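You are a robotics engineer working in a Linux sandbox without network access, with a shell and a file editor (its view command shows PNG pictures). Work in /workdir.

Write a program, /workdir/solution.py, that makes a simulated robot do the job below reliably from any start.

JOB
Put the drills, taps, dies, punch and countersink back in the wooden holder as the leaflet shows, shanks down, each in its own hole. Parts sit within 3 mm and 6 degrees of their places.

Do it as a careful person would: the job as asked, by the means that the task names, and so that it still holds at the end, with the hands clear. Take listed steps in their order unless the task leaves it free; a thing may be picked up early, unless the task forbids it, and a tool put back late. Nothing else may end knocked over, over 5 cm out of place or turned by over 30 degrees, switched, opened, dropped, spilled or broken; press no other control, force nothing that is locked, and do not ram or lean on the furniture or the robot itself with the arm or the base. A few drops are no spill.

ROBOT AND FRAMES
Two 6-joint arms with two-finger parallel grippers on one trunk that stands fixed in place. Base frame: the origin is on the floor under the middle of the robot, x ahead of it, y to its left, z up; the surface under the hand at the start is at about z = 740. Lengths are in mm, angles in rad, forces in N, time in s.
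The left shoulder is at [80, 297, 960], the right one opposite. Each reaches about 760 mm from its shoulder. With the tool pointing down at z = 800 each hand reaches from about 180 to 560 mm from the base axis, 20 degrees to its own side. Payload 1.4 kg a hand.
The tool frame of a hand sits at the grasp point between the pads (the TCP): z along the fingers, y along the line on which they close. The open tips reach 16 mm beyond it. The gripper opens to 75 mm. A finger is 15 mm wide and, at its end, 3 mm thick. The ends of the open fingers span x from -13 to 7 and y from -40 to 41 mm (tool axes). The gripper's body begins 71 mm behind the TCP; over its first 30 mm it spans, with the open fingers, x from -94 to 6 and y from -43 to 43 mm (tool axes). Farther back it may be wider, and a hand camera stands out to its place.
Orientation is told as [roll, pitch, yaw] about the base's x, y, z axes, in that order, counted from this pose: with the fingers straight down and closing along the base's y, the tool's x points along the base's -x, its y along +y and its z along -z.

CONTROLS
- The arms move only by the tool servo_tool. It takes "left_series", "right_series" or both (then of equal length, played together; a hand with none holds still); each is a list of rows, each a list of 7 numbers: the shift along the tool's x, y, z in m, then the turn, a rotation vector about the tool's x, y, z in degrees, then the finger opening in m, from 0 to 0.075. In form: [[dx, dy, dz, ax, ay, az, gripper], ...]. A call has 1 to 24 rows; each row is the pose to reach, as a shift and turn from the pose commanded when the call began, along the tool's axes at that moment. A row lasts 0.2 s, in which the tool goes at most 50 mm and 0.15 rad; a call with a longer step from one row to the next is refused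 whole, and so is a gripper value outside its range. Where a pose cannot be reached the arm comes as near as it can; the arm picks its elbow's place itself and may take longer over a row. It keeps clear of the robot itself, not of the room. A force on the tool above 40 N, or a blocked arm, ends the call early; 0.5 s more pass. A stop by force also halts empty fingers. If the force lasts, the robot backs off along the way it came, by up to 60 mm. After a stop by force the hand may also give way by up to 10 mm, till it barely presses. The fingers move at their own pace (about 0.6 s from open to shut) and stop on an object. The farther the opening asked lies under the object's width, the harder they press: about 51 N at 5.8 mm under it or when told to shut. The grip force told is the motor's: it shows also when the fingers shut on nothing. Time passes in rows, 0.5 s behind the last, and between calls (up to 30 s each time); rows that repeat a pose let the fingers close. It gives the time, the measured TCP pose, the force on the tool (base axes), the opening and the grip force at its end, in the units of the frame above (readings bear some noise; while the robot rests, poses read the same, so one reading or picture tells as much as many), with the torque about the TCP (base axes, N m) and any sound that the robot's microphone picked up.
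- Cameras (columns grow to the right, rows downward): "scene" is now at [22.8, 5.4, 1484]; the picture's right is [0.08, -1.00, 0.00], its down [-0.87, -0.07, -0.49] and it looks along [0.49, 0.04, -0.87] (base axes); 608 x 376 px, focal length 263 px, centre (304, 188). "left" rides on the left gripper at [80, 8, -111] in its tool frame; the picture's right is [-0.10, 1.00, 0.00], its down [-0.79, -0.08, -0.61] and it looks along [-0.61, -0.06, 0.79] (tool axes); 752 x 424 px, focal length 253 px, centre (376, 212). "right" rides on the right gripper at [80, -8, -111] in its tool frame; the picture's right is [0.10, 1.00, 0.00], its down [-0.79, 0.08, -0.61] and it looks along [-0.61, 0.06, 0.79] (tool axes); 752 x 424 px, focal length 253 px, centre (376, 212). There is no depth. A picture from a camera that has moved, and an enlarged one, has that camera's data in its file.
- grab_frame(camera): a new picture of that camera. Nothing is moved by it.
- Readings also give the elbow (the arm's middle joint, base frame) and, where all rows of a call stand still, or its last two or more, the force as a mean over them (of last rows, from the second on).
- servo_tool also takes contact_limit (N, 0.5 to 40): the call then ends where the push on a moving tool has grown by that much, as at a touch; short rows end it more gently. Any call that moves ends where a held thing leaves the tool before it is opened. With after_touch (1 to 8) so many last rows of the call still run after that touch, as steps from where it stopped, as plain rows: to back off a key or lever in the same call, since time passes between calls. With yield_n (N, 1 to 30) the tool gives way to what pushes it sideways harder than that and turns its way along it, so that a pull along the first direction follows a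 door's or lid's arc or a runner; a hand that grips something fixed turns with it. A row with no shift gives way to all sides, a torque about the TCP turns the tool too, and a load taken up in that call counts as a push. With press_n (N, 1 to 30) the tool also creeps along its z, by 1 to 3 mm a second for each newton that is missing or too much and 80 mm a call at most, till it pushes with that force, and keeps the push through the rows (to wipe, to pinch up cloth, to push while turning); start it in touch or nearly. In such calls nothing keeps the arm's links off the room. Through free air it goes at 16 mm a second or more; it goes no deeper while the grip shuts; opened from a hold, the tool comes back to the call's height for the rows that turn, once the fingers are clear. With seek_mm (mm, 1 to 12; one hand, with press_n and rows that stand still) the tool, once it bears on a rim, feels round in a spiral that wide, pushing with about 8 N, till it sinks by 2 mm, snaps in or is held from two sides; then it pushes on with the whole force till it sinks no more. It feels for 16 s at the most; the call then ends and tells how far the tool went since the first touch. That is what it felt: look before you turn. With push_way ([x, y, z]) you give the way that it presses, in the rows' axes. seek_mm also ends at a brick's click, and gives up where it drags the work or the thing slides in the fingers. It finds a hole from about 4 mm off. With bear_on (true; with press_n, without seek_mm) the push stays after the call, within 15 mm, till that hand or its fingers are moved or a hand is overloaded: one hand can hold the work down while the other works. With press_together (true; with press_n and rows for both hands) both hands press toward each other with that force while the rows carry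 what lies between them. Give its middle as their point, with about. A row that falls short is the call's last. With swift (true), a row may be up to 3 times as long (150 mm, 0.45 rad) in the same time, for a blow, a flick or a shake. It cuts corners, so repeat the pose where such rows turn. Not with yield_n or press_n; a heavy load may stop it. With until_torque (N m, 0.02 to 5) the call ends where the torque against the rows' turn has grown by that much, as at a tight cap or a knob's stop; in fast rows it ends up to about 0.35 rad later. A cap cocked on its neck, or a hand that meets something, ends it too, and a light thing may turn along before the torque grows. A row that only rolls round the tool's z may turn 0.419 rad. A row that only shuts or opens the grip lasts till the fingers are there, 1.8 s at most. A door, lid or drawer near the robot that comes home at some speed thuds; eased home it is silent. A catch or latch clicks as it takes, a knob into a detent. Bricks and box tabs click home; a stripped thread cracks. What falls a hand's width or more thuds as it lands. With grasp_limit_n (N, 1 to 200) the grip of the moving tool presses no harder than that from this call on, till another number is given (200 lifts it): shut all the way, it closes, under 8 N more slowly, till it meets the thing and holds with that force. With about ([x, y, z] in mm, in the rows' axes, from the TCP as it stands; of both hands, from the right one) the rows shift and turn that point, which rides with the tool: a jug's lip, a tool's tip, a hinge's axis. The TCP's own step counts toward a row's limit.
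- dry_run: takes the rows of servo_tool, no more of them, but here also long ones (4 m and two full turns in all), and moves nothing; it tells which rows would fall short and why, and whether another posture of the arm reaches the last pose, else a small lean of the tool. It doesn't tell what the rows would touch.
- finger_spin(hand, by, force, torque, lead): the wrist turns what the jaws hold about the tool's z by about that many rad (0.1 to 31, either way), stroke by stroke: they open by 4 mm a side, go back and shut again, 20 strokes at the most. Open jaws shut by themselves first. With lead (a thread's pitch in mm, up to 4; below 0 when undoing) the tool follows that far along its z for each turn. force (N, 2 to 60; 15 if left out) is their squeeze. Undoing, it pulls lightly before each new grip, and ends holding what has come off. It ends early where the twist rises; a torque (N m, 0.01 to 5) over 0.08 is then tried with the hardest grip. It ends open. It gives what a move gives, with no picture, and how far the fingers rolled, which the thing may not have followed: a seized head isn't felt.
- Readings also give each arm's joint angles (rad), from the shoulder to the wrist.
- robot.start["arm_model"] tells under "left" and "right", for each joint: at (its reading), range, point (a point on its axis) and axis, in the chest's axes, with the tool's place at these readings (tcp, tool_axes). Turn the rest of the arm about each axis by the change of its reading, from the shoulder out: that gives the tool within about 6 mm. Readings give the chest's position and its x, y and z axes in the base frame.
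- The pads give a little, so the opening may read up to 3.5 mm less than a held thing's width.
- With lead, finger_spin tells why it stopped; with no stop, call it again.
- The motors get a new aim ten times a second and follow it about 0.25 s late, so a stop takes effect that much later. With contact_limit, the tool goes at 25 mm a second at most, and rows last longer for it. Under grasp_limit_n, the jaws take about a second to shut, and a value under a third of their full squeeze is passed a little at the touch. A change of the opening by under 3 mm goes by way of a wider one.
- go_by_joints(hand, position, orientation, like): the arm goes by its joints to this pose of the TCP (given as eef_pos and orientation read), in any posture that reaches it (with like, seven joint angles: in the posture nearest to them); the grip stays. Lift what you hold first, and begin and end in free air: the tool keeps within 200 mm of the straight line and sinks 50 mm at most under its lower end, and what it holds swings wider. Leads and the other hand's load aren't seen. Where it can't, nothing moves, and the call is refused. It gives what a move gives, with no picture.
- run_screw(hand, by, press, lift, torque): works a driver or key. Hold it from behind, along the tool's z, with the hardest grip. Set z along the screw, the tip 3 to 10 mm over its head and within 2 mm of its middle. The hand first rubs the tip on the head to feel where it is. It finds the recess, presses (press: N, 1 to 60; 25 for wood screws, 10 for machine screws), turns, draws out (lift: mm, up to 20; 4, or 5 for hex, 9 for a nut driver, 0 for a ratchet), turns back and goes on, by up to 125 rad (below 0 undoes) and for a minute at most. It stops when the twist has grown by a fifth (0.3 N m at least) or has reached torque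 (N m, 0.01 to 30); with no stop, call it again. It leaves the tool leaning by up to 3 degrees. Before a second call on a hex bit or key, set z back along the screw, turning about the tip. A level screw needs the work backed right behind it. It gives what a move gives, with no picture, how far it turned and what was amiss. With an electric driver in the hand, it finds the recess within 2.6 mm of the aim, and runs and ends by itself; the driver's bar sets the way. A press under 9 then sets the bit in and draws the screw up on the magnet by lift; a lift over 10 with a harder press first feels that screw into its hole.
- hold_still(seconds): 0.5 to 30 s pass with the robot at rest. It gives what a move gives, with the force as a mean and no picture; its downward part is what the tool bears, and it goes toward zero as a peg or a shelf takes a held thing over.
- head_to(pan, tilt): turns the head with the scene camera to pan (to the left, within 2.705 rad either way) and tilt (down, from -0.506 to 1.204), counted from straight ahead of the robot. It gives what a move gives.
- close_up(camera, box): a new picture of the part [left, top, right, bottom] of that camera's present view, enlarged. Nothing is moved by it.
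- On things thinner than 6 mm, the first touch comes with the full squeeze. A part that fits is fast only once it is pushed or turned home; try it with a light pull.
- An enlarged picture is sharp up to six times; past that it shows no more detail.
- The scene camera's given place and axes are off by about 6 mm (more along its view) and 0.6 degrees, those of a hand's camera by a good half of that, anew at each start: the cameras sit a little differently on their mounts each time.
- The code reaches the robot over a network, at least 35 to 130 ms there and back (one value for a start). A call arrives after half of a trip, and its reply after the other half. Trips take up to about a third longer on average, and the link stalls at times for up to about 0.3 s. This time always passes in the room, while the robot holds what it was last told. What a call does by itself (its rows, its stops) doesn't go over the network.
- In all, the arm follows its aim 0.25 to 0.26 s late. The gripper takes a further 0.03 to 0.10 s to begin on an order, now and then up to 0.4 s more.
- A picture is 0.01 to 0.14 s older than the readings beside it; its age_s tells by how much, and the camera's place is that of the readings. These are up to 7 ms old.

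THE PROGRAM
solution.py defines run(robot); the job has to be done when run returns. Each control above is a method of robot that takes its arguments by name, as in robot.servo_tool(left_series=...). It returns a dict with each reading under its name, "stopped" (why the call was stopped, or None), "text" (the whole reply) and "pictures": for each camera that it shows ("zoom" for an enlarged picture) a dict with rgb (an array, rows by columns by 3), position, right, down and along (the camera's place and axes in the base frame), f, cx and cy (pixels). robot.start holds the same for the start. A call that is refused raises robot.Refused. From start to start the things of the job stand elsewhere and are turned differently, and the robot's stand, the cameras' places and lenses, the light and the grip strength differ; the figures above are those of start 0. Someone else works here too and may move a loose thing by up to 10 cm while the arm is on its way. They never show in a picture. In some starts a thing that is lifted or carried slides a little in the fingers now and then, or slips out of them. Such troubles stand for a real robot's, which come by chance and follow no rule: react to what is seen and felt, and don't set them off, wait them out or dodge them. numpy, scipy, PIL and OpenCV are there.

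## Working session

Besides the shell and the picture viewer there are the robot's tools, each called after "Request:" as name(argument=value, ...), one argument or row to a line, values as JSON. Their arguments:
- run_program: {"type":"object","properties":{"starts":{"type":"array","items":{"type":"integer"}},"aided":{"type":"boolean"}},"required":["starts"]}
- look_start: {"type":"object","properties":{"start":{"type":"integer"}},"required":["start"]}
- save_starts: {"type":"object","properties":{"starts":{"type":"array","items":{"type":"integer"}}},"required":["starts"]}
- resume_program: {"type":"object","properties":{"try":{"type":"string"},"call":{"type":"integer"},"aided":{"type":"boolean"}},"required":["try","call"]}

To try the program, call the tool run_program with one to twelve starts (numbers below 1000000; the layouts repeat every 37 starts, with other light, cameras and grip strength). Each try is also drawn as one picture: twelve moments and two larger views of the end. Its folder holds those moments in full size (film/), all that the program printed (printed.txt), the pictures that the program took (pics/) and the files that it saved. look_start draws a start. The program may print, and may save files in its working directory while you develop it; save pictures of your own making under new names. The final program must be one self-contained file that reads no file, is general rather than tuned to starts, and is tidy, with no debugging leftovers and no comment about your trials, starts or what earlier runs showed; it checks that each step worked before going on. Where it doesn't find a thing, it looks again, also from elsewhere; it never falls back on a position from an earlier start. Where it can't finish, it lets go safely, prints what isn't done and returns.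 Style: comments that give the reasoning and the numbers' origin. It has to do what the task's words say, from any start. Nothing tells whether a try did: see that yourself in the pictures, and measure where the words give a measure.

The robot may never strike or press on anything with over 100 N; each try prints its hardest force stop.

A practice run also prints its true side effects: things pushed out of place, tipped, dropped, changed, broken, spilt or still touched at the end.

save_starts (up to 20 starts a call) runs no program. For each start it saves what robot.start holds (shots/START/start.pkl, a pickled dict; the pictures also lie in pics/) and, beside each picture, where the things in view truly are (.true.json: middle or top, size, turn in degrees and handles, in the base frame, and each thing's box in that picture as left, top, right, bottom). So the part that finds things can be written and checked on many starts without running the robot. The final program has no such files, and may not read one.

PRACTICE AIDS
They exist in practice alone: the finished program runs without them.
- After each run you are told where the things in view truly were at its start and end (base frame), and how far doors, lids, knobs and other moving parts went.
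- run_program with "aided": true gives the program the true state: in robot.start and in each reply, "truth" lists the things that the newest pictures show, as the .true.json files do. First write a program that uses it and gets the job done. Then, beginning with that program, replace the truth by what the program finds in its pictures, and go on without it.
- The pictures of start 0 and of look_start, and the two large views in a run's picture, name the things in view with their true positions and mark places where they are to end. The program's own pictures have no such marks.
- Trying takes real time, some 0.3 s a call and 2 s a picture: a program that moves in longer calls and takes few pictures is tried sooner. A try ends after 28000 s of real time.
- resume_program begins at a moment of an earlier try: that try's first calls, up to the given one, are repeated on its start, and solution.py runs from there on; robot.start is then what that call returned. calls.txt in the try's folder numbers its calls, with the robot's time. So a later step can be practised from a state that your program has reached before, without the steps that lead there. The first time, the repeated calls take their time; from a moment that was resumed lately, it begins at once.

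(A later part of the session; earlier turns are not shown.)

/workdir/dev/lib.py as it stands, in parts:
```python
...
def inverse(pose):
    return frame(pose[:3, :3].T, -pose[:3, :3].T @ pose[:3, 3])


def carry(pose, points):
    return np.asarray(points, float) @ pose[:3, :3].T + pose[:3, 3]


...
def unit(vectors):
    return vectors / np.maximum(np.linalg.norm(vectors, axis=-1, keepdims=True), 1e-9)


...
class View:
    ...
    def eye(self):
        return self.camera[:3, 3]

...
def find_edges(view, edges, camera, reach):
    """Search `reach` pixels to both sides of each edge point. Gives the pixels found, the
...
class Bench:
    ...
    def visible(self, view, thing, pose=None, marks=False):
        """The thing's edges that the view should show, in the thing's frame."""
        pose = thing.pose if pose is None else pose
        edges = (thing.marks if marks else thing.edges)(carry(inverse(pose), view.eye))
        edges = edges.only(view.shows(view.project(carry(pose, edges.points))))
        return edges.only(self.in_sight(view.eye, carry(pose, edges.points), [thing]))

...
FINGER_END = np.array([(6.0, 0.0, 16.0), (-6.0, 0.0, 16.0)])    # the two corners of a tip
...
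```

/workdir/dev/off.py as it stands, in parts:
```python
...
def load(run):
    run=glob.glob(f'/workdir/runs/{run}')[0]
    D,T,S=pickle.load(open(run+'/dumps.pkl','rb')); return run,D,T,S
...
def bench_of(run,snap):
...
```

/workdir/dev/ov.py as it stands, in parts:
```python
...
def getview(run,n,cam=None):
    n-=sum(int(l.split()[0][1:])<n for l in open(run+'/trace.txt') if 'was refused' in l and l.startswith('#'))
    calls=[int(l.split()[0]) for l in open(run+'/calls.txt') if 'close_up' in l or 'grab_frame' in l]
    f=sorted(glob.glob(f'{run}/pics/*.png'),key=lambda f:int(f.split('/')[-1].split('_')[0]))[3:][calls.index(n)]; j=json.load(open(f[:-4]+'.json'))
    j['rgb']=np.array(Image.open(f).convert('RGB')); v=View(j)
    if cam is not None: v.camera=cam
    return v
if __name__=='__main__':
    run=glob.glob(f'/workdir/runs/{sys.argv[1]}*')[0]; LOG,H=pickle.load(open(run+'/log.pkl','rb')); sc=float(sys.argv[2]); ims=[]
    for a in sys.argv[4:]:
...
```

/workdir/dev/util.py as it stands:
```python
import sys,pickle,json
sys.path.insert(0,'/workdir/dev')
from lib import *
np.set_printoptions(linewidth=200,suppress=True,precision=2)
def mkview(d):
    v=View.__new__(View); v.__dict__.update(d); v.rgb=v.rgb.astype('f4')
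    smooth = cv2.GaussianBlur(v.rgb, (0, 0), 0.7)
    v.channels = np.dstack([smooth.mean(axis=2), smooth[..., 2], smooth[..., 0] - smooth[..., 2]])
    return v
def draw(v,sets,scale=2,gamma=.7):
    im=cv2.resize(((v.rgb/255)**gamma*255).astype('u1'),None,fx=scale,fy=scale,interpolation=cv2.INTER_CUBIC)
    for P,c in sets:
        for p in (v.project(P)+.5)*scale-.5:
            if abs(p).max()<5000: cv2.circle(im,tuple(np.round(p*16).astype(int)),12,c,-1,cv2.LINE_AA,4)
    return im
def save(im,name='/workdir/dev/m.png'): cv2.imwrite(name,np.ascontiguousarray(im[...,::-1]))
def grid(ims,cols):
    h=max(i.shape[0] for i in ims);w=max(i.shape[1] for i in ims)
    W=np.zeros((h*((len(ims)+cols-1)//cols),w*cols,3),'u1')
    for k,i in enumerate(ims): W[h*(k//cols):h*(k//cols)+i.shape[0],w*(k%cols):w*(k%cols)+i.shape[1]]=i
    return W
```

View /workdir/dev/m.png

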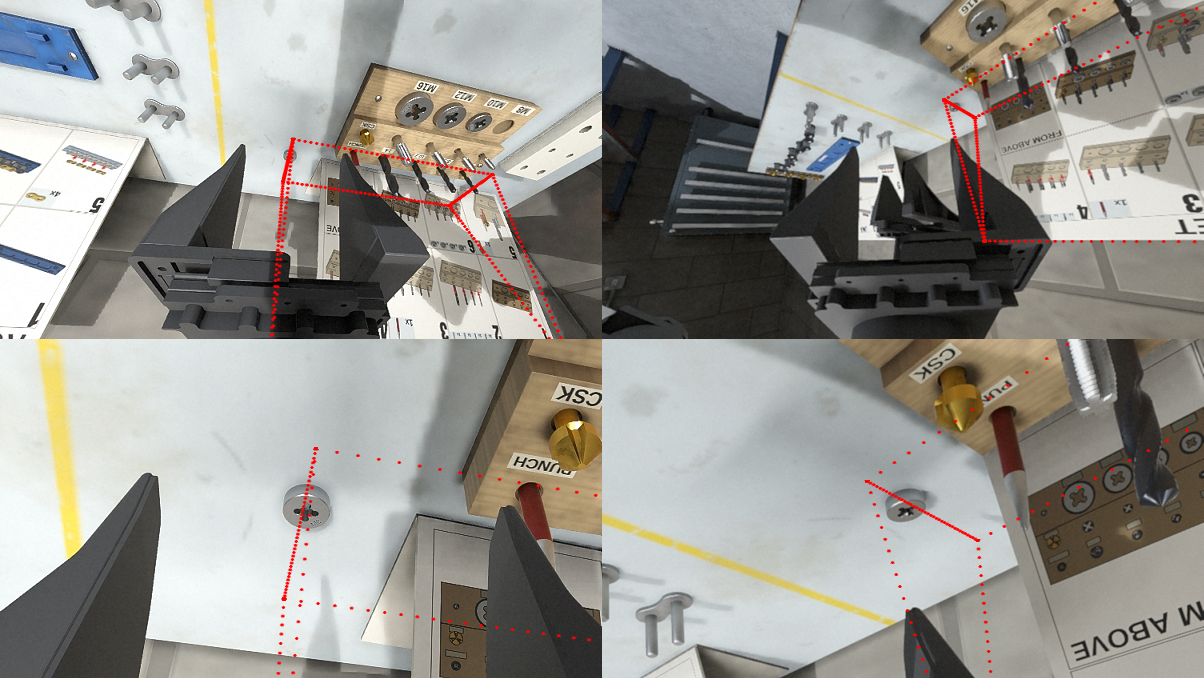

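```bash
cd /workdir/dev; cat src/40_arm.py; cat > t39.py <<'E'
from off import *
import re
for r in sorted(glob.glob('/workdir/runs/02[5-9]_start*')):
    try: run,D,T,S=load(r.split('/')[-1])
    except Exception as e: continue
    for name in sys.argv[1:]:
        seq=[d for d in D if d[0] in('gauge','track') and any(a['load']==name for a in d[3]['arms'])]
        if not seq: continue
        def desc(d):
            a=next(a for a in d[3]['arms'] if a['load']==name); h=a['hold']
            c=carry(inverse(h),FINGER_END); low=c[np.argmin(c[:,2])]
            fwd=unit(inverse(h)[:3,2]*[1,1,0])
            return f"lean {np.degrees(np.arccos(-h[2,2])):4.0f} axis ahead of corner {-low[:2]@fwd[:2]:5.1f} h {low[2]:5.1f}"
        print(r.split('/')[-1],name,seq[0][1],desc(seq[0]),'->',desc(seq[-1]))
E
python3 t39.py "M8 die" "M10 die" | sort -k2,2 -s
```

```text
# ---------------------------------------------------------------------------------------
# An arm: its kinematics, the error of its readings, and moves that allow for its friction
# ---------------------------------------------------------------------------------------

JOINTS = [0, 1, 3, 4, 5, 6]     # the third of the seven listed joints is a dummy
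# How far each joint trails its aim when it has been moving (rad), from slow ramps up and down.
# The shoulder's share grows with its load, so it is given per 500 mm of reach.
TRAIL = np.array([0.0045, 0.018, 0.008, 0.006, 0.008, 0.009])
ROW_MM, ROW_RAD = 32.0, 0.10    # under the limits of a row, with room for the trail
# The readings are off by some degrees in the joints, and the holder's place, from which all
# else is counted, by a centimetre or two.
FIRST_SPREAD = np.diag([0.03, 0.02, 0.02, 0.04, 0.04, 0.03, 15, 15, 5]) ** 2
# What the arm keeps clear of, as dry_run tells it, in the chest's axes: a box and the shoulders.
TRUNK = [block((-300, 162), (-420, 420), (-500, -90)),
         *([(58 + 62 * np.cos(a), y + 62 * np.sin(a), z) for a in np.arange(12) * np.pi / 6 for z in (-200, 120)]
           for y in (-298, 298))]
LINK_BALLS, LINK_RADIUS = 14, 48.0
GRIPPER_BALLS = np.array([(10, 0, 30, 30), (0, 0, -10, 45), (-45, 0, -65, 70), (-47, 0, -130, 45),
                          (-90, 0, -160, 55), (30, 0, -125, 20), (85, 0, -125, 30)], float)


class Setback(Exception):
    """A step did not work out; what is known of the things has been brought up to date."""


class Arm:
    """The true pose is taken as that of the read joint angles plus six offsets, and a shift of
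    the arm's base. These nine errors are a Kalman state which every picture corrects."""

    def __init__(self, robot, side):
        self.robot, self.side = robot, side
        start = robot.start
        model = start["arm_model"][side]
        chest = frame(np.array(start["chest axes"]).T, start["chest position"])
        self.home = np.array(model["at"])[JOINTS]
        self.limits = np.array(model["range"])[JOINTS]
        self.limits[2, 0] = 0.4         # a straighter elbow adds no reach and steers badly
        self.points = carry(chest, np.array(model["point"])[JOINTS])
        self.axes = unit(np.array(model["axis"])[JOINTS] @ chest[:3, :3].T)
        self.tool = chest @ frame(Rotation.from_matrix(np.array(model["tool_axes"]).T).as_matrix(),
                                  model["tcp"])
        self.base = self.points[0]
        self.trunk = [Solid(carry(chest, corners)) for corners in TRUNK]
        self.error, self.spread = np.zeros(9), FIRST_SPREAD.copy()
        self.angles = self.home.copy()
        self.take(start)
        self.aim = self.angles.copy()   # joint angles of the commanded pose
        self.opening = self.gap
        self.mount = self.told_mount = inverse(self.told) @ View(start["pictures"][side]).camera
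        self.mount_share = 0.0
        self.bumps = 0                  # how often it has been stopped by force
        self.load = self.hold = None    # the part in the fingers, and its pose in the tool's frame

    def forward(self, angles):
        """The tool's pose, and each joint's axis and a point on it."""
        axes, origin = np.eye(3), np.zeros(3)
        ways, pivots = np.empty((6, 3)), np.empty((6, 3))
        for i, angle in enumerate(angles - self.home):
            ways[i], pivots[i] = axes @ self.axes[i], axes @ self.points[i] + origin
            axes = axes @ turn(self.axes[i] * angle)
            origin = pivots[i] - axes @ self.points[i]
        return frame(axes, origin) @ self.tool, ways, pivots

    def backward(self, pose, guess):
        """Joint angles for a pose by damped Newton steps, and whether they reach it."""
        angles, scale = np.array(guess, float), np.array([1, 1, 1, 250, 250, 250])
        for _ in range(20):
            now, ways, pivots = self.forward(angles)
            miss = np.r_[pose[:3, 3] - now[:3, 3],
                         cv2.Rodrigues(pose[:3, :3] @ now[:3, :3].T)[0][:, 0]] * scale
            if norm(miss) < 0.02:
                return angles, True
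            slopes = np.vstack([np.cross(ways, now[:3, 3] - pivots).T, ways.T]) * scale[:, None]
            step = np.linalg.solve(slopes.T @ slopes + 4 * np.eye(6), slopes.T @ miss)
            angles += step * min(1, 0.5 / np.abs(step).max())
            angles[2] = max(angles[2], 0.25)        # keeps the elbow up
        return angles, False

    def heading_to(self, point):
        """The direction from the arm's base to a point, in degrees."""
        return np.degrees(bearing(point - self.base))

    def angles_for(self, pose, guess=None):
        """The readings at which the tool truly is at pose, and the room left to the joints'
        ends (rad; negative if it cannot be reached)."""
        if guess is None:
            swing = np.radians(self.heading_to(pose[:3, 3]) - self.heading_to(self.tool[:3, 3]))
            guess = np.array([self.home[0] + self.axes[0, 2] * swing, 0.7, 1.2, 1.0, np.pi / 2, 0.0])
        angles, reached = self.backward(shifted(pose, -self.error[6:]), guess + self.error[:6])
        angles -= self.error[:6]
        room = min((angles - self.limits[:, 0]).min(), (self.limits[:, 1] - angles).min())
        return angles, room if reached else -1.0

    def pose(self, error=None):
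        """Where the tool truly is."""
        error = self.error if error is None else error
        return shifted(self.forward(self.angles + error[:6])[0], error[6:])

    def pose_at(self, angles):
        """Where the tool truly is at these readings."""
        return shifted(self.forward(angles + self.error[:6])[0], self.error[6:])

    def balls(self, angles):
        """Centres and radii of balls that hold the arm: its links first, then the gripper."""
        pose, _, pivots = self.forward(angles + self.error[:6])
        links = [np.linspace(pivots[i], pivots[i + 1], LINK_BALLS // 2) for i in (1, 2)]
        centres = np.vstack([*links, carry(pose, GRIPPER_BALLS[:, :3])]) + self.error[6:]
        return centres, np.r_[np.full(LINK_BALLS, LINK_RADIUS), GRIPPER_BALLS[:, 3]]

    def off_trunk(self, angles, opening, enough):
        """The gripper's distance from the trunk, which the robot judges by its readings."""
        skin = carry(self.forward(angles)[0], gripper_skin(round(opening)))
        return min(solid.clearance(skin, enough) for solid in self.trunk)

    def doubt_at(self, point):
        """The covariance of where a fixed point seems to be from this hand."""
        _, ways, pivots = self.forward(self.angles)
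        slopes = np.c_[np.cross(ways, point - pivots).T, np.eye(3)]
        return slopes @ self.spread @ slopes.T

    def camera(self, error=None):
        return self.pose(error) @ self.mount

    def note(self, told, guess):
        """Note a reading of the pose, which tells the joint angles finer than they are read."""
        angles = self.backward(told, guess)[0]
        # The offsets drift with posture and load, and backlash shifts them at each reversal.
        moved = np.abs(angles - self.angles)
        drift = 0.003 * min(1.0, moved.max() / 0.01) + 0.01 * np.minimum(moved, 1.0)
        self.spread[:6, :6] += np.diag(drift ** 2)
        self.told, self.angles = told, angles

    def take(self, reply):
        side = self.side
        axes = Rotation.from_euler("xyz", reply[side + "_orientation"]).as_matrix() @ TOOL_DOWN
        self.note(frame(axes, reply[side + "_eef_pos"]), np.array(reply[side + "_joint angles"])[JOINTS])
        self.gap = reply[side + "_finger_gap"]
        self.force = np.array(reply[side + "_force"])
        self.stopped = reply["stopped"] or ("out of reach" if "out of reach" in reply["text"] else None)

    def trail(self):
        reach = norm((self.told[:3, 3] - self.base)[:2])
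        return TRAIL * [1, np.clip(reach / 500, 0.5, 1.3), 1, 1, 1, 1]

    def play(self, aims, opening=None, **options):
        """Send joint aims as rows of servo_tool."""
        self.opening = self.opening if opening is None else opening
        begin = inverse(self.forward(self.aim)[0])
        moves = [begin @ self.forward(aim)[0] for aim in aims]
        rows = [[*(move[:3, 3] / 1000).tolist(), *np.degrees(turn_vector(move[:3, :3])).tolist(),
                 float(np.clip(self.opening, 0, 75)) / 1000] for move in moves]
        try:
            self.take(self.robot.servo_tool(**{self.side + "_series": rows}, **options))
        except self.robot.Refused as refusal:
            raise Setback(f"a move of the {self.side} arm was refused: {refusal}") from refusal
        self.aim = aims[-1].copy()
        self.bumps += any(word in (self.stopped or "") for word in ("force", "block"))

    def move(self, *targets, opening=None, row_mm=ROW_MM, touching=False, **options):
        """Take the tool on straight lines through the true poses `targets`. Each joint is aimed
        ahead by its trail, in the direction in which it is going. False if it was stopped."""
        trail = self.trail()
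        lead = np.clip(self.aim - self.angles, -trail, trail)
        angles, turning_point, aims = self.angles, self.angles.copy(), []
        going = np.zeros(6)
        for pose in poses_along([self.pose(), *targets], row_mm):
            angles = self.angles_for(pose, angles)[0]
            change = angles - turning_point
            moves = np.abs(change) > 0.0015         # less than that is lost in stick and slip
            going = np.where(moves, np.sign(change), going)
            turning_point = np.where(moves, angles, turning_point)
            aims.append(angles + np.where(going != 0, going * trail, lead))
        # A step is longer where a joint turns back, or where the command lay beyond what it pushed.
        aims = [between for last, aim in zip([self.aim, *aims], aims) for between in np.linspace(
            last, aim, 1 + len(poses_along([self.forward(last)[0], self.forward(aim)[0]], 42, 0.13)))[1:]]
        for first in range(0, len(aims), 24):
            self.play(aims[first:first + 24], opening, **options)
            if self.stopped:
                self.aim = self.angles.copy()
                return False
        if not touching:
            # The commanded pose cannot be read. In free air a joint that has moved lies about
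            # its trail behind it, which keeps the estimate from wandering.
            self.aim += 0.6 * np.abs(going) * (self.angles + going * trail - self.aim)
            self.aim = np.clip(self.aim, self.angles - 1.8 * trail, self.angles + 1.8 * trail)
        return True

    def grip(self, opening, rows=2, **options):
        self.play([self.aim] * rows, opening, **options)

    def picture(self, at=None, zoom=1):
        """A view from this hand's camera, enlarged round the point `at`, placed as well as known."""
        if zoom == 1:
            view = View(self.robot.grab_frame(camera=self.side)["pictures"][self.side])
        else:
            whole = View(self.robot.start["pictures"][self.side])
            size = np.round(whole.size / zoom)
            corner = np.clip(np.round(whole.project(at, self.camera()) - size / 2), 0, whole.size - size)
            box = [int(value) for value in (*corner, *(corner + size))]
            view = View(self.robot.close_up(camera=self.side, box=box)["pictures"]["zoom"])
        self.note(view.camera @ inverse(self.told_mount), self.angles)      # it may have crept
        view.camera = self.camera()
        return view

    def find_fingers(self):
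        """Correct the camera's place on the hand by where it shows the open fingers' ends,
        unless they have shown well before."""
        if self.mount_share > 0.75:
            return
        view = self.picture(carry(self.pose(), (0, 0, 16)), 4)
        told = self.told_mount
        view.camera, edges = told, finger_edges(self.gap)
        shifts = lattice(steps(11, 1), steps(11, 1), steps(18, 2)) @ told[:3, :3].T
        guess = shifts[np.argmax(scan(view, edges, flat_frames(shifts, 0), 1.0))]
        shift, _, shares = fit_edges([(view, edges)], lambda shift: [shifted(told, -shift)], np.zeros(3),
                                     np.eye(3) / 5 ** 2, 2, [shifted(told, -guess)])
        trace("fingers", self.side, shift, shares)
        if shares[0] > max(0.5, self.mount_share):
            self.mount, self.mount_share = shifted(self.told_mount, -shift), shares[0]


def poses_along(corners, row_mm, row_rad=ROW_RAD):
    """Poses on the straight lines from the first of the corners through the others."""
    poses = []
    for start, end in zip(corners, corners[1:]):
        step = offset(start, end)
        count = int(np.ceil(max(norm(step[:3]) / row_mm, norm(step[3:]) / row_rad, 1)))
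        poses += [nudged(start, step * i / count) for i in range(1, count + 1)]
    return poses


025_start10 M10 die right lean   30 axis ahead of corner   2.5 h   3.4 -> lean   29 axis ahead of corner   4.5 h   4.2
025_start9 M10 die right lean   30 axis ahead of corner   1.5 h   4.8 -> lean   31 axis ahead of corner   5.4 h   5.6
026_start39 M10 die left lean   30 axis ahead of corner   4.4 h   2.5 -> lean   30 axis ahead of corner   4.6 h   2.1
026_start49 M10 die right lean   30 axis ahead of corner   3.4 h   5.5 -> lean   30 axis ahead of corner   5.1 h   5.5
026_start52 M10 die right lean   30 axis ahead of corner   2.8 h   3.9 -> lean   30 axis ahead of corner   5.8 h   5.6
026_start64 M10 die right lean   30 axis ahead of corner   1.4 h   4.9 -> lean   30 axis ahead of corner   3.2 h   5.5
027_start53 M10 die left lean   30 axis ahead of corner   1.3 h   5.4 -> lean   30 axis ahead of corner  -0.0 h   5.6
027_start58 M10 die left lean   30 axis ahead of corner   0.9 h   6.9 -> lean   30 axis ahead of corner   3.7 h   6.2
027_start62 M10 die right lean   30 axis ahead of corner   2.1 h   4.4 -> lean   30 axis ahead of corner   4.5 h   5.3
027_start69 M10 die right lean   30 axis ahead of corner   1.0 h   3.1 -> lean   30 axis ahead of corner   3.8 h   4.4
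027_start72 M10 die right lean   30 axis ahead of corner   2.9 h   3.5 -> lean   30 axis ahead of corner   5.1 h   4.3
027_start76 M10 die left lean   30 axis ahead of corner   1.3 h   3.8 -> lean   30 axis ahead of corner   1.1 h   3.0
025_start10 M8 die left lean   30 axis ahead of corner   0.9 h   3.4 -> lean   29 axis ahead of corner   2.9 h   3.6
025_start9 M8 die left lean   41 axis ahead of corner   0.5 h   3.1 -> lean   16 axis ahead of corner   1.7 h   8.3
026_start49 M8 die right lean   40 axis ahead of corner  -1.0 h   3.9 -> lean   40 axis ahead of corner   3.5 h   3.2
026_start52 M8 die right lean   40 axis ahead of corner   2.2 h   4.8 -> lean   40 axis ahead of corner   4.1 h   5.0
026_start64 M8 die right lean   30 axis ahead of corner   1.6 h   3.8 -> lean   30 axis ahead of corner   4.1 h   4.6
027_start53 M8 die right lean   30 axis ahead of corner   0.5 h   2.8 -> lean   28 axis ahead of corner   4.0 h   3.6
027_start62 M8 die right lean   40 axis ahead of corner   0.2 h   5.3 -> lean   40 axis ahead of corner   0.5 h   5.2
027_start69 M8 die right lean   40 axis ahead of corner  -0.2 h   3.7 -> lean   41 axis ahead of corner  -1.6 h   3.1
027_start72 M8 die left lean   30 axis ahead of corner   2.5 h   2.0 -> lean   30 axis ahead of corner   4.5 h   3.5
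027_start76 M8 die left lean   57 axis ahead of corner   0.7 h   4.7 -> lean   30 axis ahead of corner   3.3 h   3.4
```

```bash
cd /workdir/dev; python3 tt.py 027_start76 535 665 "M8 die" 2>&1 | cut -c1-130 | head -90; echo; python3 tt.py 027_start69 195 300 "punch" 2>&1 | cut -c1-130 | head -90
```

```text
   true@535 [-46.   -3.5  30. ] tilt 1 yaw 21
#536 load [0.87] [-0 0 0.05] [-0.06 -0.04]
#536 hover miss [3.63 -0.57 5.98]
   true@538 [-47.4  -2.1  27. ] tilt 1 yaw 21
#539 load [1] [-0 0 0.05] [-0.06 -0.04]
#539 hover miss [-0.21 -2.21 3.22]
   true@541 [-44.5  -0.7  27. ] tilt 0 yaw 21
#542 load [1] [-0 0 0] [-0.06 -0.03]
#542 hover miss [-0.38 0.23 3.61]
   true@544 [-38.9  -2.1  25. ] tilt 2 yaw 22
#544 sunk [-15.55 18.8 0.61] [-0.3 -0.7 6.2]
   true@546 [-38.2  -4.2  55. ] tilt 2 yaw 22
#547 load [0.28 0.81] [0.72 0.41 -0.19] [0.39 -0.88]
#547 SETBACK the M8 die cannot be made out in the fingers
   true@552 [-43.1 -26.2  51. ] tilt 1 yaw 8
#554 load [0.14 0.59] [-4.52 -0.85 -9.61] [-3.15 1.93]
#554 SETBACK the M8 die cannot be made out in the fingers
   true@559 [-149.8  -38.5   26. ] tilt 1 yaw 32
   true@561 [-147.7  -36.4    5. ] tilt 2 yaw 31
#561 set down M8 die [3.98 8.28 10.94]
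#565 grip M8 die [left 40 40]
#569 examine M8 die [-147.46 -8.67 0] [-14.38 -16.86 -2.39] [0.81 1]
#572 examine M8 die [-147.2 -8.89 0] [0.73 0.29 -0.42] [0.92 1]
#572 pick miss [2.22 0.45 0.93]
   true@578 [-48.7 -31.8  48. ] tilt 3 yaw 94
   true@580 [-49.4 -32.5  47. ] tilt 3 yaw 94
#582 load [0.54 0.41] [0.74 -1.82 -6.35] [-1.46 -4]
   true@585 [-48.7 -30.4  32. ] tilt 5 yaw 95
#586 load [0.36 0.57] [-0.33 0.37 0.03] [-0.02 -0.02]
#586 hover miss [-0.79 -0 4.22]
   true@588 [-37.4 -38.9  31. ] tilt 2 yaw 95
#588 sunk [12.86 3.25 2.7] [-2.6 0.8 5.1]
   true@590 [-35.2 -41.   62. ] tilt 2 yaw 95
#591 load [0.54 0.34] [8.31 4.45 -0.89] [4.65 -11.38]
   true@594 [-55.1 -29.7  34. ] tilt 17 yaw 95
#595 load [0.43 0.4] [0.25 0.05 0.07] [0.01 0.04]
#595 hover miss [-0.44 -0.35 4.53]
   true@597 [-53.7 -31.1  34. ] tilt 17 yaw 95
#597 sunk [1.86 -0.16 3.9] [-6.7 -0.8 15.5]
#599 sunk [1.93 0.64 3.72] [-7.8 -0.9 20.3]
   true@601 [-52.2 -31.1  64. ] tilt 16 yaw 95
#602 load [0.27 0.44] [-0.32 1.03 -0.91] [-1.83 3.53]
#602 SETBACK the M8 die cannot be made out in the fingers
   true@607 [-54.4 -30.4  55. ] tilt 17 yaw 95
#609 load [0.46 0.28] [4.61 0.63 -4.74] [0.55 -0.88]
#609 SETBACK the M8 die cannot be made out in the fingers
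   true@615 [-152.7   -6.    35. ] tilt 16 yaw 14
   true@617 [-152.1   25.9   12. ] tilt 17 yaw 19
#617 set down M8 die [-3.44 3.53 -2.84]
#622 grip M8 die [left 30 40]
   true@625 [-151.4   23.7    4. ] tilt 0 yaw 17
#626 examine M8 die [-152.52 23.49 -0] [0.01 0.02 -0.01] [0.66 1]
#629 examine M8 die [-152.55 23.73 0] [-0.05 -0.03 0.03] [0.89 1]
#629 pick miss [-1.17 -0.1 0.82]
   true@635 [-48.1   1.4  50. ] tilt 1 yaw -43
#639 load [0.93 1] [1.03 0.32 -0.46] [-0.06 0.28]
   true@641 [-48.1  -0.   26. ] tilt 1 yaw -43
#642 load [0.84 0.97] [0.09 0.05 -0.01] [-0 -0.01]
#642 hover miss [-0.18 0.53 1.85]
   true@644 [-48.1  -0.   22. ] tilt 0 yaw -43
#644 sunk [0.48 0.03 -2.8] [-5 -0.4 12.9]
   true@647 [-48.1  -0.   19. ] tilt 0 yaw -43
#648 check M8 die [0.88 0.94] 0.63
#648 settle M8 die [0.62 0.22 0.23] 0.47

   true@195 [-90.  146.8  49. ] tilt 0 yaw -139
#195 sunk [-0.27 -0.07 -8.96] [3.6 0 0.6]
#197 sunk [0.06 -0.09 -21.3] [-0.6 0.3 2.1]
#201 check 6.8 mm drill [0.84 0.78] 0.3
#201 settle 6.8 mm drill [-0.05 -0.14 -0.11] 0.21
#201 grip punch [left 60 25]
#208 SETBACK the punch is not where it was
#209 grip punch [left 60 25]
#213 SETBACK the punch is not where it was
#216 grip punch [left 60 25]
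#219 SETBACK the punch is not where it was
#219 grip punch [left 60 25]
#222 SETBACK the punch is not where it was
#225 grip punch [left 60 25]
#231 SETBACK the punch is not where it was
#232 grip punch [left 60 25]
#240 SETBACK the punch is not where it was
#244 grip punch [right 60 25]
#244 SETBACK there is no free way
#244 grip punch [right 60 25]
#251 pick miss [3.76 0.62 1.74]
#253 pick miss [-1.36 1.1 0.51]
#254 gap punch 10.7
   true@259 [-91.  145.8  49. ] tilt 0 yaw -143
#263 load [0.13 0.59] [-28.2 1.5 -2.47] [2.11 28.78]
#263 SETBACK the punch cannot be made out in the fingers
#270 set down punch [2.04 2.1 5.37]
#274 grip punch None
#274 staging punch [-53 -385 5]
#277 examine punch [29.37 -264.1 5.15] [0.01 -0.03 0.07] [0.46 1]
#280 pick miss [0.03 1.27 -2.71]
#281 gap punch 14.8
#283 SETBACK the punch is not between the fingers
```

```bash
cd /workdir/dev; grep -E "^#(52[5-9]|5[34][0-9]|55[0-9]|56[0-9]) " ../runs/027_start76/trace.txt | grep -v " die 0" | cut -c1-150; echo; grep -E "^#(20[1-9]|2[1-6][0-9]) " ../runs/027_start69/trace.txt | cut -c1-170
```

```text
#525 orient left False [160 97] [0.4 0.62] [0.12 -0.4 -0.46 -0.01 0 -0] [0 -0.01]
#525 sunk [-0.62 0.04 -1.29] [-9.1 -5.1 13.6]
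#527 orient left False [161 97] [0.37 0.55] [2.72 -3.12 0.28 -0 -0 -0.01] [-0.42 0.05]
#527 sunk [1.89 -2.5 -1.28] [-9.5 -9.4 15.1]
#529 orient right False [234 110] [0.9 1] [0.01 0.05 -0.03 0 -0 0] [0.36 0.02]
#530 orient left False [210 64] [0.67 0.97] [-0.85 4.33 -0.17 0.01 -0 0.02] [0.11 0.01]
#530 load [1 0.83] [0.01 0.05 -0.09] [0.41 0.39]
#532 orient right False [251 34] [0.93 0.98] [-0.06 -0.05 0.06 -0 0 0] [0.31 0.08]
#533 orient left False [185 118] [0.56 0.64] [-0.19 1.21 -0.28 -0 -0 0.01] [-0.36 0.18]
#533 load [1] [-0 0 -0.01] [-0.06 -0.04]
#533 hover miss [-5.31 2.1 1.46]
#535 orient right False [254 39] [0.91 0.98] [0.02 -0.02 0.09 -0 -0 0] [0.35 -0.12]
#536 orient left False [167 90] [0.51 0.72] [0.07 0.3 0.17 0 -0 0] [0.02 0.03]
#536 load [0.87] [-0 0 0.05] [-0.06 -0.04]
#536 hover miss [3.63 -0.57 5.98]
#538 orient right False [252 30] [0.92 0.97] [-0.06 -0.01 -0.02 -0 0 0] [0.13 -0.15]
#539 orient left False [166 98] [0.46 0.71] [-2.12 -1.43 0.12 -0 0 -0.01] [0.15 -0.3]
#539 load [1] [-0 0 0.05] [-0.06 -0.04]
#539 hover miss [-0.21 -2.21 3.22]
#541 orient right False [253 36] [0.92 0.98] [-0.03 0.03 0 -0 -0 -0] [-0.58 0.08]
#542 orient left False [165 99] [0.42 0.71] [-1.15 -0.85 0.09 -0 0 -0] [0.3 -0.18]
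#542 load [1] [-0 0 0] [-0.06 -0.03]
#542 hover miss [-0.38 0.23 3.61]
#544 orient left False [168 98] [0.38 0.43] [-1.61 0.73 -0.62 0 0.01 0] [0.06 -0.04]
#544 orient left True [129] [0.47] [-19.93 14.74 -0.21 -0 0.01 0.06] [0 -0]
#544 sunk [-15.55 18.8 0.61] [-0.3 -0.7 6.2]
#546 orient right False [226 128] [0.91 0.98] [0.04 0.01 -0.05 0 -0 0] [-0.13 0.12]
#547 orient left False [166 138] [0.33 0.07] [2.66 -1.6 2.3 0 -0 -0.03] [0.02 -0.03]
#547 orient left True [208] [0.18] [-3.76 -24.09 -3.96 -0.05 -0 -0.16] [0 -0]
#547 load [0.28 0.81] [0.72 0.41 -0.19] [0.39 -0.88]
#547 SETBACK the M8 die cannot be made out in the fingers
#552 orient left False [398 256] [0.37 0.04] [0.89 2.13 2.07 0.01 -0.01 -0.02] [-0.02 0.01]
#552 orient left True [390] [0.21] [-8.12 -7.48 20.62 0.08 -0.06 -0.01] [0 0]
#553 orient right False [243 132] [0.89 1] [-0.16 0.02 -0.22 -0 -0 0] [0.07 0.01]
#554 orient left False [213 51] [0.29 0.04] [-0.99 2.91 2.38 0.01 -0 0.01] [-0.03 0.01]
#554 orient left True [262] [0.2] [-13.56 -26.71 -12.33 -0.09 0.07 -0.15] [0 -0]
#554 load [0.14 0.59] [-4.52 -0.85 -9.61] [-3.15 1.93]
#554 SETBACK the M8 die cannot be made out in the fingers
#559 orient left False [301 268] [0.11 0.43] [-2.92 0.09 -2.56 -0.02 0.01 0.06] [0.06 -0.03]
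#559 orient left True [312] [0.3] [45.19 -2.04 -5.94 -0.05 0.08 -0] [-0 -0]
#561 orient left False [254 246] [0.1 0.46] [2.36 4.88 7.37 0.03 -0.01 0.01] [-0.01 0.03]
#561 set down M8 die [3.98 8.28 10.94]
#565 grip M8 die [left 40 40]
#568 orient left False [360 38] [0.2 0.19] [-2.47 -1.33 0.17 -0 0 -0.01] [0.06 -0.01]
#568 orient left True [360] [0.19] [18.85 -12.54 16.42 -0.07 -0.13 -0.01] [0 0]
#569 orient left False [251] [0.17] [-2.42 -3.3 0.47 -0 -0.01 -0.04] [0 -0]
#569 orient left True [255] [0.12] [-5.02 -3.3 20.44 -0.07 -0.14 -0.04] [0 -0]
#569 examine M8 die [-147.46 -8.67 0] [-14.38 -16.86 -2.39] [0.81 1]

#201 orient left False [141] [0.92] [-0.18 0.02 -1.93 0 0 0] [-0 0]
#201 check 6.8 mm drill [0.84 0.78] 0.3
#201 settle 6.8 mm drill [-0.05 -0.14 -0.11] 0.21
#201 grip punch [left 60 25]
#204 orient left False [566 70] [0.78 0.67] [-0.79 -3.29 -1.54 -0.01 -0.01 -0.01] [-0.04 0.39]
#205 orient left False [166 68] [0.68 0.64] [0.06 -0.05 0.07 0 0 0] [-0.15 0.26]
#208 orient left False [186 149] [0.43 0.41] [0.23 0.51 2.03 0 -0 0.01] [0.1 0.71]
#208 orient left True [186] [0.49] [-2.78 9.91 2.71 -0 0.01 -0.02] [0 -0]
#208 SETBACK the punch is not where it was
#209 grip punch [left 60 25]
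#212 orient left False [584 85] [0.65 0.24] [0.93 1.12 0.95 0 -0 0.02] [-0 -0.15]
#213 orient left False [178 82] [0.55 0.13] [0.17 -0.3 -0.06 -0 0 0] [-0.03 0.13]
#213 SETBACK the punch is not where it was
#216 grip punch [left 60 25]
#218 orient left False [562 77] [0.69 0.22] [-0.35 -1.04 0.69 -0 0 -0] [-0.05 -0.16]
#219 orient left False [180 79] [0.5 0.14] [0.19 -1.07 -0.26 -0 -0 0] [-0.03 0.38]
#219 SETBACK the punch is not where it was
#219 grip punch [left 60 25]
#221 orient left False [585 76] [0.7 0.16] [0.38 1.38 -0.3 0 -0 0.01] [0.02 -0.02]
#222 orient left False [175 77] [0.56 0.16] [0.11 -0.27 -0.04 0 -0 -0] [-0.15 0.13]
#222 SETBACK the punch is not where it was
#225 grip punch [left 60 25]
#227 orient left False [568 71] [0.77 0.2] [0.18 -5 -0.13 -0 -0 -0] [0.02 0.03]
#228 orient left False [163 65] [0.71 0.68] [1.91 -3.27 -1.92 -0 -0 -0] [-0.1 1.02]
#231 orient left False [197 164] [0.49 0.34] [0.84 0.66 2.02 0 -0.01 0] [-0.02 -0.06]
#231 SETBACK the punch is not where it was
#232 grip punch [left 60 25]
#236 orient left False [576 80] [0.79 0.78] [-0.92 -0 -1.87 -0 0 0.01] [0.06 0.31]
#237 orient left False [180 79] [0.63 0.91] [-0.85 0.54 0.59 0 0 0] [-0.06 0.28]
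#240 orient left False [182 161] [0.41 0.21] [1.99 0.65 0.7 0 -0.01 0] [0.03 0.02]
#240 orient left True [182] [0.52] [-10.94 6.02 2.45 0 0 0.01] [0 -0]
#240 SETBACK the punch is not where it was
#244 grip punch [right 60 25]
#244 SETBACK there is no free way
#244 grip punch [right 60 25]
#247 orient right False [60] [1] [-3.62 0.62 -5.07 -0.01 0 0.01] [0.01 0.01]
#248 orient right False [63] [0.98] [-0.07 0.08 0.19 -0 -0 -0] [0.04 -0.19]
#251 orient right False [158] [0.81] [-1.98 1.93 1.79 -0.01 -0 -0] [0.03 -0.1]
#251 pick miss [3.76 0.62 1.74]
#253 orient right False [151] [0.79] [0.18 -0.16 0.28 -0 -0 0] [0 0.02]
#253 pick miss [-1.36 1.1 0.51]
#254 gap punch 10.7
#259 orient right False [232] [0.72] [3.26 1.82 3.23 0.03 -0.01 0] [0 0]
#261 orient left False [413] [0.84] [14.22 0.17 -0.91 -0.01 -0.01 -0.01] [-0 0]
#262 orient left False [171] [0.97] [0.81 -0.5 0.57 0 0.01 0] [-0 0]
#263 orient right False [92] [0.8] [-0.08 -0.04 -0.11 0 -0 0] [0 -0]
#263 load [0.13 0.59] [-28.2 1.5 -2.47] [2.11 28.78]
#263 SETBACK the punch cannot be made out in the fingers
#268 orient right False [79] [0.97] [0.56 -0.71 -0.98 -0 -0 -0] [-0 -0]
```

```bash
cd /workdir/dev; python3 tt.py 027_start69 236 285 "M16 tap" 2>&1 | grep true; grep -E "^#(24[0-9]) " ../runs/027_start69/trace.txt | cut -c1-250; sed -n '240,248p' ../runs/027_start69/calls.txt; cat > t40.py <<'E'
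# raw pictures: t40.py RUN scale cols n...
from off import *
run=glob.glob(f'/workdir/runs/{sys.argv[1]}*')[0]; ims=[]
for n in map(int,sys.argv[4:]):
    v=getview(run,n); im=np.ascontiguousarray(draw(v,[],float(sys.argv[2]),.8)); cv2.putText(im,str(n),(3,14),0,.5,(0,0,255),1); ims.append(im)
save(grid(ims,int(sys.argv[3])))
E
python3 t40.py 027_start69 0.7 3 204 205 208 247 248 251
```

```text
   true@236 [-97.  104.8  45. ] tilt 0 yaw -179
   true@259 [   7.  -204.2  101. ] tilt 3 yaw 99
   true@268 [  11.  -307.2   64. ] tilt 91 yaw -1
   true@270 [  13.  -307.2   48. ] tilt 91 yaw -1
   true@276 [  28.  -305.2    8. ] tilt 90 yaw -180
#240 orient left False [182 161] [0.41 0.21] [1.99 0.65 0.7 0 -0.01 0] [0.03 0.02]
#240 orient left True [182] [0.52] [-10.94 6.02 2.45 0 0 0.01] [0 -0]
#240 SETBACK the punch is not where it was
#244 grip punch [right 60 25]
#244 SETBACK there is no free way
#244 grip punch [right 60 25]
#247 orient right False [60] [1] [-3.62 0.62 -5.07 -0.01 0 0.01] [0.01 0.01]
#248 orient right False [63] [0.98] [-0.07 0.08 0.19 -0 -0 -0] [0.04 -0.19]
240 203.8 s close_up
241 205.5 s servo_tool
242 206.6 s servo_tool
243 209.6 s servo_tool
244 211.0 s servo_tool
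245 227.2 s servo_tool
246 231.9 s servo_tool
247 232.0 s grab_frame
248 232.1 s close_up
```

View /workdir/dev/m.png

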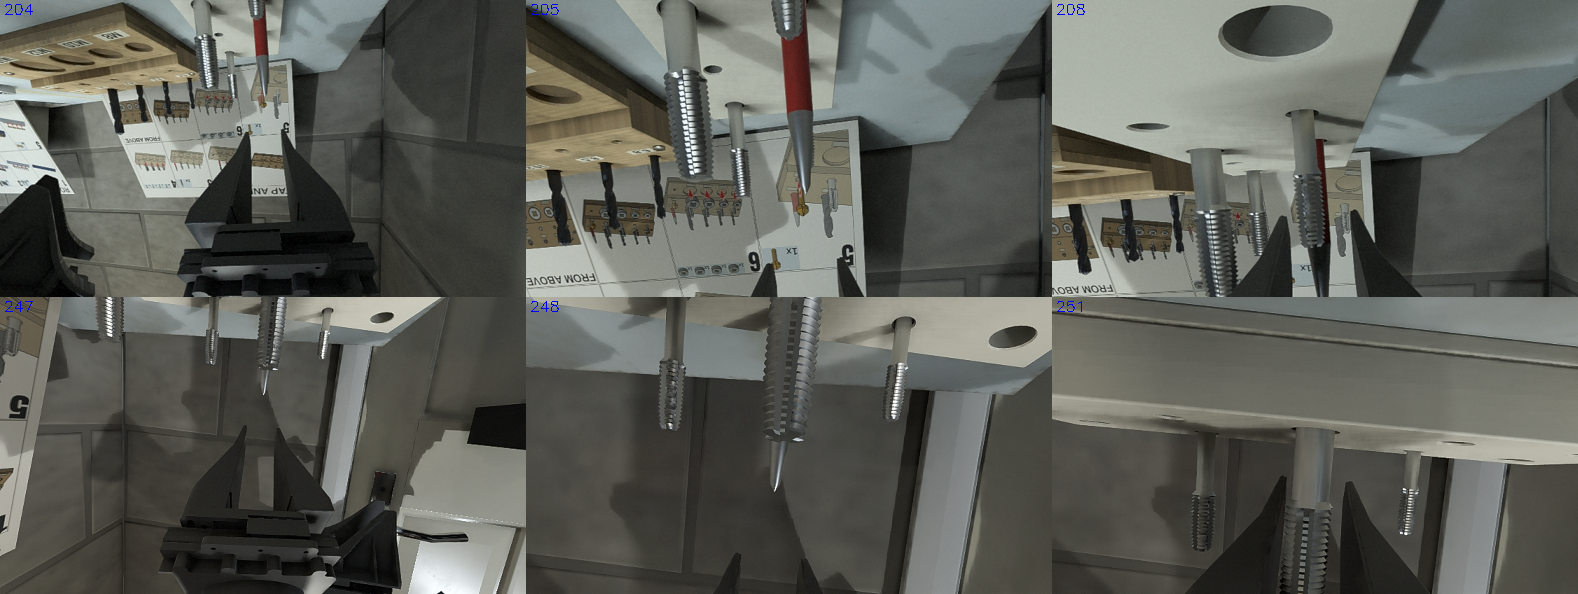

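```bash
cd /workdir/dev; cat src/20_edges.py; cat util.py | head -60
```

```text
# ---------------------------------------------------------------------------------------
# Pictures, and matching known edges to them
# ---------------------------------------------------------------------------------------

LIGHT, BLUE, WARM = 0, 1, 2     # channels: brightness, blue (paper on wood), red less blue
ANY = (LIGHT, 0)                # an edge that may show as any change of colour


class View:
    """A picture with its lens. `camera` is the camera's pose, as told until it is fitted."""

    def __init__(self, picture):
        self.rgb = picture["rgb"].astype(np.float32)
        self.size = np.array(self.rgb.shape[1::-1])
        self.f = picture["f"]
        self.centre = np.array([picture["cx"], picture["cy"]]) - 0.5    # in array indices
        axes = np.array([picture["right"], picture["down"], picture["along"]]).T
        self.camera = frame(Rotation.from_matrix(axes).as_matrix(), picture["position"])
        smooth = cv2.GaussianBlur(self.rgb, (0, 0), 0.7)
        self.channels = np.dstack([smooth.mean(axis=2), smooth[..., 2],
                                   smooth[..., 0] - smooth[..., 2]])
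        self.covered = np.zeros(self.rgb.shape[:2], np.uint8)

    @property
    def eye(self):
        return self.camera[:3, 3]

    def project(self, points, camera=None):
        """Pixels of the points; those behind the lens are sent far outside the picture."""
        camera = self.camera if camera is None else camera
        local = (points - camera[:3, 3]) @ camera[:3, :3]
        pixels = self.centre + self.f * local[..., :2] / np.maximum(local[..., 2:], 1.0)
        return np.where(local[..., 2:] > 15, pixels, -1e4)

    def shows(self, pixels, margin=2):
        return np.all((pixels >= margin) & (pixels < self.size - 1 - margin), axis=-1)

    def cover(self, corners):
        """Mark what a convex body hides, so that scan() leaves it out."""
        outline = self.project(corners)
        outline = outline[outline[:, 0] > -1e4].round().astype(np.int32)
        if len(outline) > 2:
            cv2.fillConvexPoly(self.covered, cv2.convexHull(outline), 1)

    def sample(self, pixels):
        if not len(pixels):
            return np.zeros(pixels.shape[:-1] + (3,))
        return cv2.remap(self.channels, pixels.astype(np.float32), None, cv2.INTER_LINEAR,
                         borderMode=cv2.BORDER_REPLICATE)


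class Edges:
    """Points on a thing's edges, each with the edge's direction, the way to its inner side,
    the channel that shows it, whether that rises (1) or falls (-1) toward the inside or may
    do either (0), and a weight."""

    def __init__(self, rows=()):
        self.rows = np.vstack([np.zeros((0, 12)), *rows])
        self.points, self.along, self.inward = np.split(self.rows[:, :9], 3, axis=1)
        self.channel = self.rows[:, 9].astype(int)
        self.rise, self.weight = self.rows[:, 10], self.rows[:, 11]

    def __len__(self):
        return len(self.rows)

    def only(self, keep):
        return Edges([self.rows[keep]])

    def thinned(self, count):
        """About `count` points of equal weight that stand for all."""
        total = np.cumsum(self.weight)
        picks = np.searchsorted(total, (np.arange(count) + 0.5) / count * total[-1])
        return self.only(np.unique(picks))

    def evenly(self, count):
        """About `count` of its points, whatever their weight."""
        return self.only(np.unique(np.linspace(0, len(self) - 1, count).round().astype(int)))

    def placed(self, pose):
        axes = pose[:3, :3].T
        return Edges([np.c_[carry(pose, self.points), self.along @ axes, self.inward @ axes,
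                            self.rows[:, 9:]]])


def edge_rows(points, along, inward, sense, weight):
    same = np.ones((len(points), 1))
    return np.c_[points, same * along, same * inward, same * [*sense, weight]]


def line_edge(start, end, inward, sense, spacing=2.5, weight=1.0):
    start, end = np.asarray(start, float), np.asarray(end, float)
    count = max(2, int(norm(end - start) / spacing))
    share = (np.arange(count)[:, None] + 1.0) / (count + 1)      # corners are left out
    return edge_rows(start + share * (end - start), unit(end - start), inward, sense, weight)


def circle_edge(centre, radius, sense, count, weight=1.0):
    out = ring(count)
    return edge_rows(centre + radius * out, np.cross(UP, out), -out, sense, weight)


def contrast(edges, inner, outer):
    """How well pairs of colours (edge points by samples by channels) suit the edges: as it
    is, and relative to the brightness, so that light and shade count alike."""
    change = inner - outer
    named = np.take_along_axis(change, edges.channel[:, None, None], 2)[..., 0]
    rise = edges.rise[:, None]
    change = np.where(rise == 0, np.hypot(change[..., LIGHT], change[..., WARM]), named * rise)
    return change, change / ((inner + outer)[..., LIGHT] / 2 + 20)


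def scan(view, edges, poses, width, toll=0.0):
    """Score many poses of a thing, from about 0 to 1, by the colours `width` mm to both sides
    of its edges. That finds it from up to `width` off, as a start for fit_edges()."""
    covered = cv2.dilate(view.covered, np.ones((5, 5), np.uint8))
    colours = np.where(covered[..., None], np.nan, view.channels)
    colours = np.pad(colours, ((1, 1), (1, 1), (0, 0)), constant_values=np.nan)
    lens = np.array([[view.f, 0, view.centre[0] + 1.5], [0, view.f, view.centre[1] + 1.5], [0, 0, 1]])
    lens = lens @ inverse(view.camera)[:3]
    sides = [np.c_[edges.points + s * width * edges.inward, np.ones(len(edges))] for s in (1, -1)]
    scores = []
    for batch in np.array_split(poses, 1 + len(poses) * len(edges) // 200000):
        matrices = (lens @ batch).transpose(1, 2, 0).astype(np.float32)
        pair = []
        for points in sides:
            across, down, depth = points.astype(np.float32) @ matrices
            depth = np.maximum(depth, 1e-3)
            pair.append(colours[np.clip(down / depth, 0, view.size[1] + 1).astype(int),
                                np.clip(across / depth, 0, view.size[0] + 1).astype(int)])
        # Grain and stains give contrasts of some 0.03; a true edge's is mostly over 0.2.
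        fits = np.clip(contrast(edges, *pair)[1] / 0.2, -1, 1) - 0.15 * (edges.rise == 0)[:, None]
        scores.append(np.sign(edges.weight) @ np.nan_to_num(fits - toll) / max(len(edges), 1))
    return np.concatenate(scores)


def find_edges(view, edges, camera, reach):
    """Search `reach` pixels to both sides of each edge point. Gives the pixels found, the
    edges' normals there, how far off they lay, and weights that are zero where nothing shows."""
    pixels = view.project(edges.points, camera)
    along = view.project(edges.points + 0.1 * edges.along, camera) - pixels
    inward = view.project(edges.points + 0.1 * edges.inward, camera) - pixels
    normals = unit(along[:, ::-1] * [1, -1])
    normals *= np.where(np.sum(normals * inward, 1) < 0, -1, 1)[:, None]
    way = steps(reach + 0.5, 0.5)
    spots = pixels[:, None] + way[None, :, None] * normals[:, None]
    slope, relative = contrast(edges, *(view.sample(spots + s * normals[:, None]) for s in (1.1, -1.1)))
    peak = (slope[:, 1:-1] >= slope[:, :-2]) & (slope[:, 1:-1] > slope[:, 2:])
    favour = np.exp(-0.5 * (way[1:-1] / reach) ** 2)
    best = np.argmax(np.where(peak, relative[:, 1:-1] * favour, -1), axis=1)
    index = np.arange(len(best))
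    before, top, after = (slope[index, best + k] for k in range(3))
    fine = 0.25 * (before - after) / np.minimum(before - 2 * top + after, -1e-6)
    off = way[best + 1] + np.clip(fine, -0.25, 0.25)
    found = pixels + off[:, None] * normals
    # Grain and wood figure give slopes up to about 0.035; true edges 0.1 and more.
    weights = np.clip((relative[index, best + 1] - 0.035) / 0.1, 0, 1) * peak[index, best] * view.shows(found)
    return found, normals, off, weights * edges.weight


def fit_edges(sightings, place, start, prior, first, guess=None):
    """Fit parameters so that the edges of each (view, edges) meet the picture's. place(parameters)
    gives the camera's pose in the frame of each; prior is the inverse covariance round `start`.
    The search begins `first` pixels of a plain picture wide, from the cameras `guess` if given.
    Gives the parameters, their covariance, and for each sighting the share of edges met."""
    views, models = zip(*sightings)
    owner = np.concatenate([np.full(len(edges), index) for index, edges in enumerate(models)])
    # Blur makes bright things look a pixel or so too wide: each sighting may swell or shrink.
    count, swell = len(start), np.eye(len(models))[owner]
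    start, prior = np.r_[start, np.zeros(len(models))], block_diag(prior, np.eye(len(models)))
    values = start
    for reaches in np.geomspace([first * v.f / 253 for v in views], [1.7 + v.f / 1000 for v in views], 4):
        cameras, guess, reach = guess or place(values[:count]), None, reaches[owner]
        hits = map(find_edges, views, models, cameras, reaches)
        found, normals, off, weights = (np.concatenate(column) for column in zip(*hits))

        def misses(trial):
            pixels = map(View.project, views, [edges.points for edges in models], place(trial[:count]))
            return np.sum((np.vstack(list(pixels)) - found) * normals, axis=1) + swell @ trial[count:]

        miss = misses(values)
        slopes = np.array([misses(values + 1e-5 * e) - miss for e in np.eye(len(values))]).T / 1e-5
        for _ in range(4):
            robust = weights / (1 + (off / (0.35 * reach)) ** 2) ** 2
            # Neighbouring points err alike, so each counts as good to one pixel only.
            information = prior + slopes.T @ (robust[:, None] * slopes)
            step = -np.linalg.solve(information, slopes.T @ (robust * miss) + prior @ (values - start))
            values = values + step
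            off = miss = miss + slopes @ step
    wanted = np.concatenate([edges.weight for edges in models])
    met = np.minimum(2 * weights, wanted) * (np.abs(miss) < 0.5 * reach)
    return values[:count], np.linalg.inv(information)[:count, :count], met @ swell / (wanted @ swell)


import sys,pickle,json
sys.path.insert(0,'/workdir/dev')
from lib import *
np.set_printoptions(linewidth=200,suppress=True,precision=2)
def mkview(d):
    v=View.__new__(View); v.__dict__.update(d); v.rgb=v.rgb.astype('f4')
    smooth = cv2.GaussianBlur(v.rgb, (0, 0), 0.7)
    v.channels = np.dstack([smooth.mean(axis=2), smooth[..., 2], smooth[..., 0] - smooth[..., 2]])
    return v
def draw(v,sets,scale=2,gamma=.7):
    im=cv2.resize(((v.rgb/255)**gamma*255).astype('u1'),None,fx=scale,fy=scale,interpolation=cv2.INTER_CUBIC)
    for P,c in sets:
        for p in (v.project(P)+.5)*scale-.5:
            if abs(p).max()<5000: cv2.circle(im,tuple(np.round(p*16).astype(int)),12,c,-1,cv2.LINE_AA,4)
    return im
def save(im,name='/workdir/dev/m.png'): cv2.imwrite(name,np.ascontiguousarray(im[...,::-1]))
def grid(ims,cols):
    h=max(i.shape[0] for i in ims);w=max(i.shape[1] for i in ims)
    W=np.zeros((h*((len(ims)+cols-1)//cols),w*cols,3),'u1')
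    for k,i in enumerate(ims): W[h*(k//cols):h*(k//cols)+i.shape[0],w*(k%cols):w*(k%cols)+i.shape[1]]=i
    return W
```

```bash
cd /workdir/dev; cat > t41.py <<'E'
# overlay of holder+rack edges (green met / red not) for dumped views: t41.py RUN n...
from off import *
run,D,T,S=load(sys.argv[1]+'*')
ims=[]
for n in map(int,sys.argv[2:]):
    d=next(d for d in D if any(v[0]==n for v in d[2]))
    B,J=bench_of(run,d[3]); cam=next(v[1] for v in d[2] if v[0]==n)
    v=getview(run,n,cam); sets=[]
    for th in (B.holder,B.rack):
        e=B.visible(v,th)
        if not len(e): continue
        reach=1.7+v.f/1000
        f,nr,off,w=find_edges(v,e,inverse(th.pose)@cam,reach)
        ok=(w>0.3)&(abs(off)<0.6*reach); P=carry(th.pose,e.points)
        sets+=[(P[ok],(0,255,0)),(P[~ok],(255,0,0))]
        print(n,type(th).__name__,len(e),ok.mean().round(2),'eye height',(v.eye[2]-740).round())
    ims.append(draw(v,sets,1.1,.8))
save(grid(ims,2))
E
python3 t41.py 027_start76 530 533 539 542
```

```text
530 Holder 205 0.72 eye height 49.0
530 Rack 84 0.98 eye height 49.0
533 Holder 183 0.52 eye height 33.0
533 Rack 118 0.64 eye height 33.0
539 Holder 172 0.42 eye height 33.0
539 Rack 103 0.69 eye height 33.0
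542 Holder 164 0.37 eye height 33.0
542 Rack 104 0.71 eye height 33.0
```

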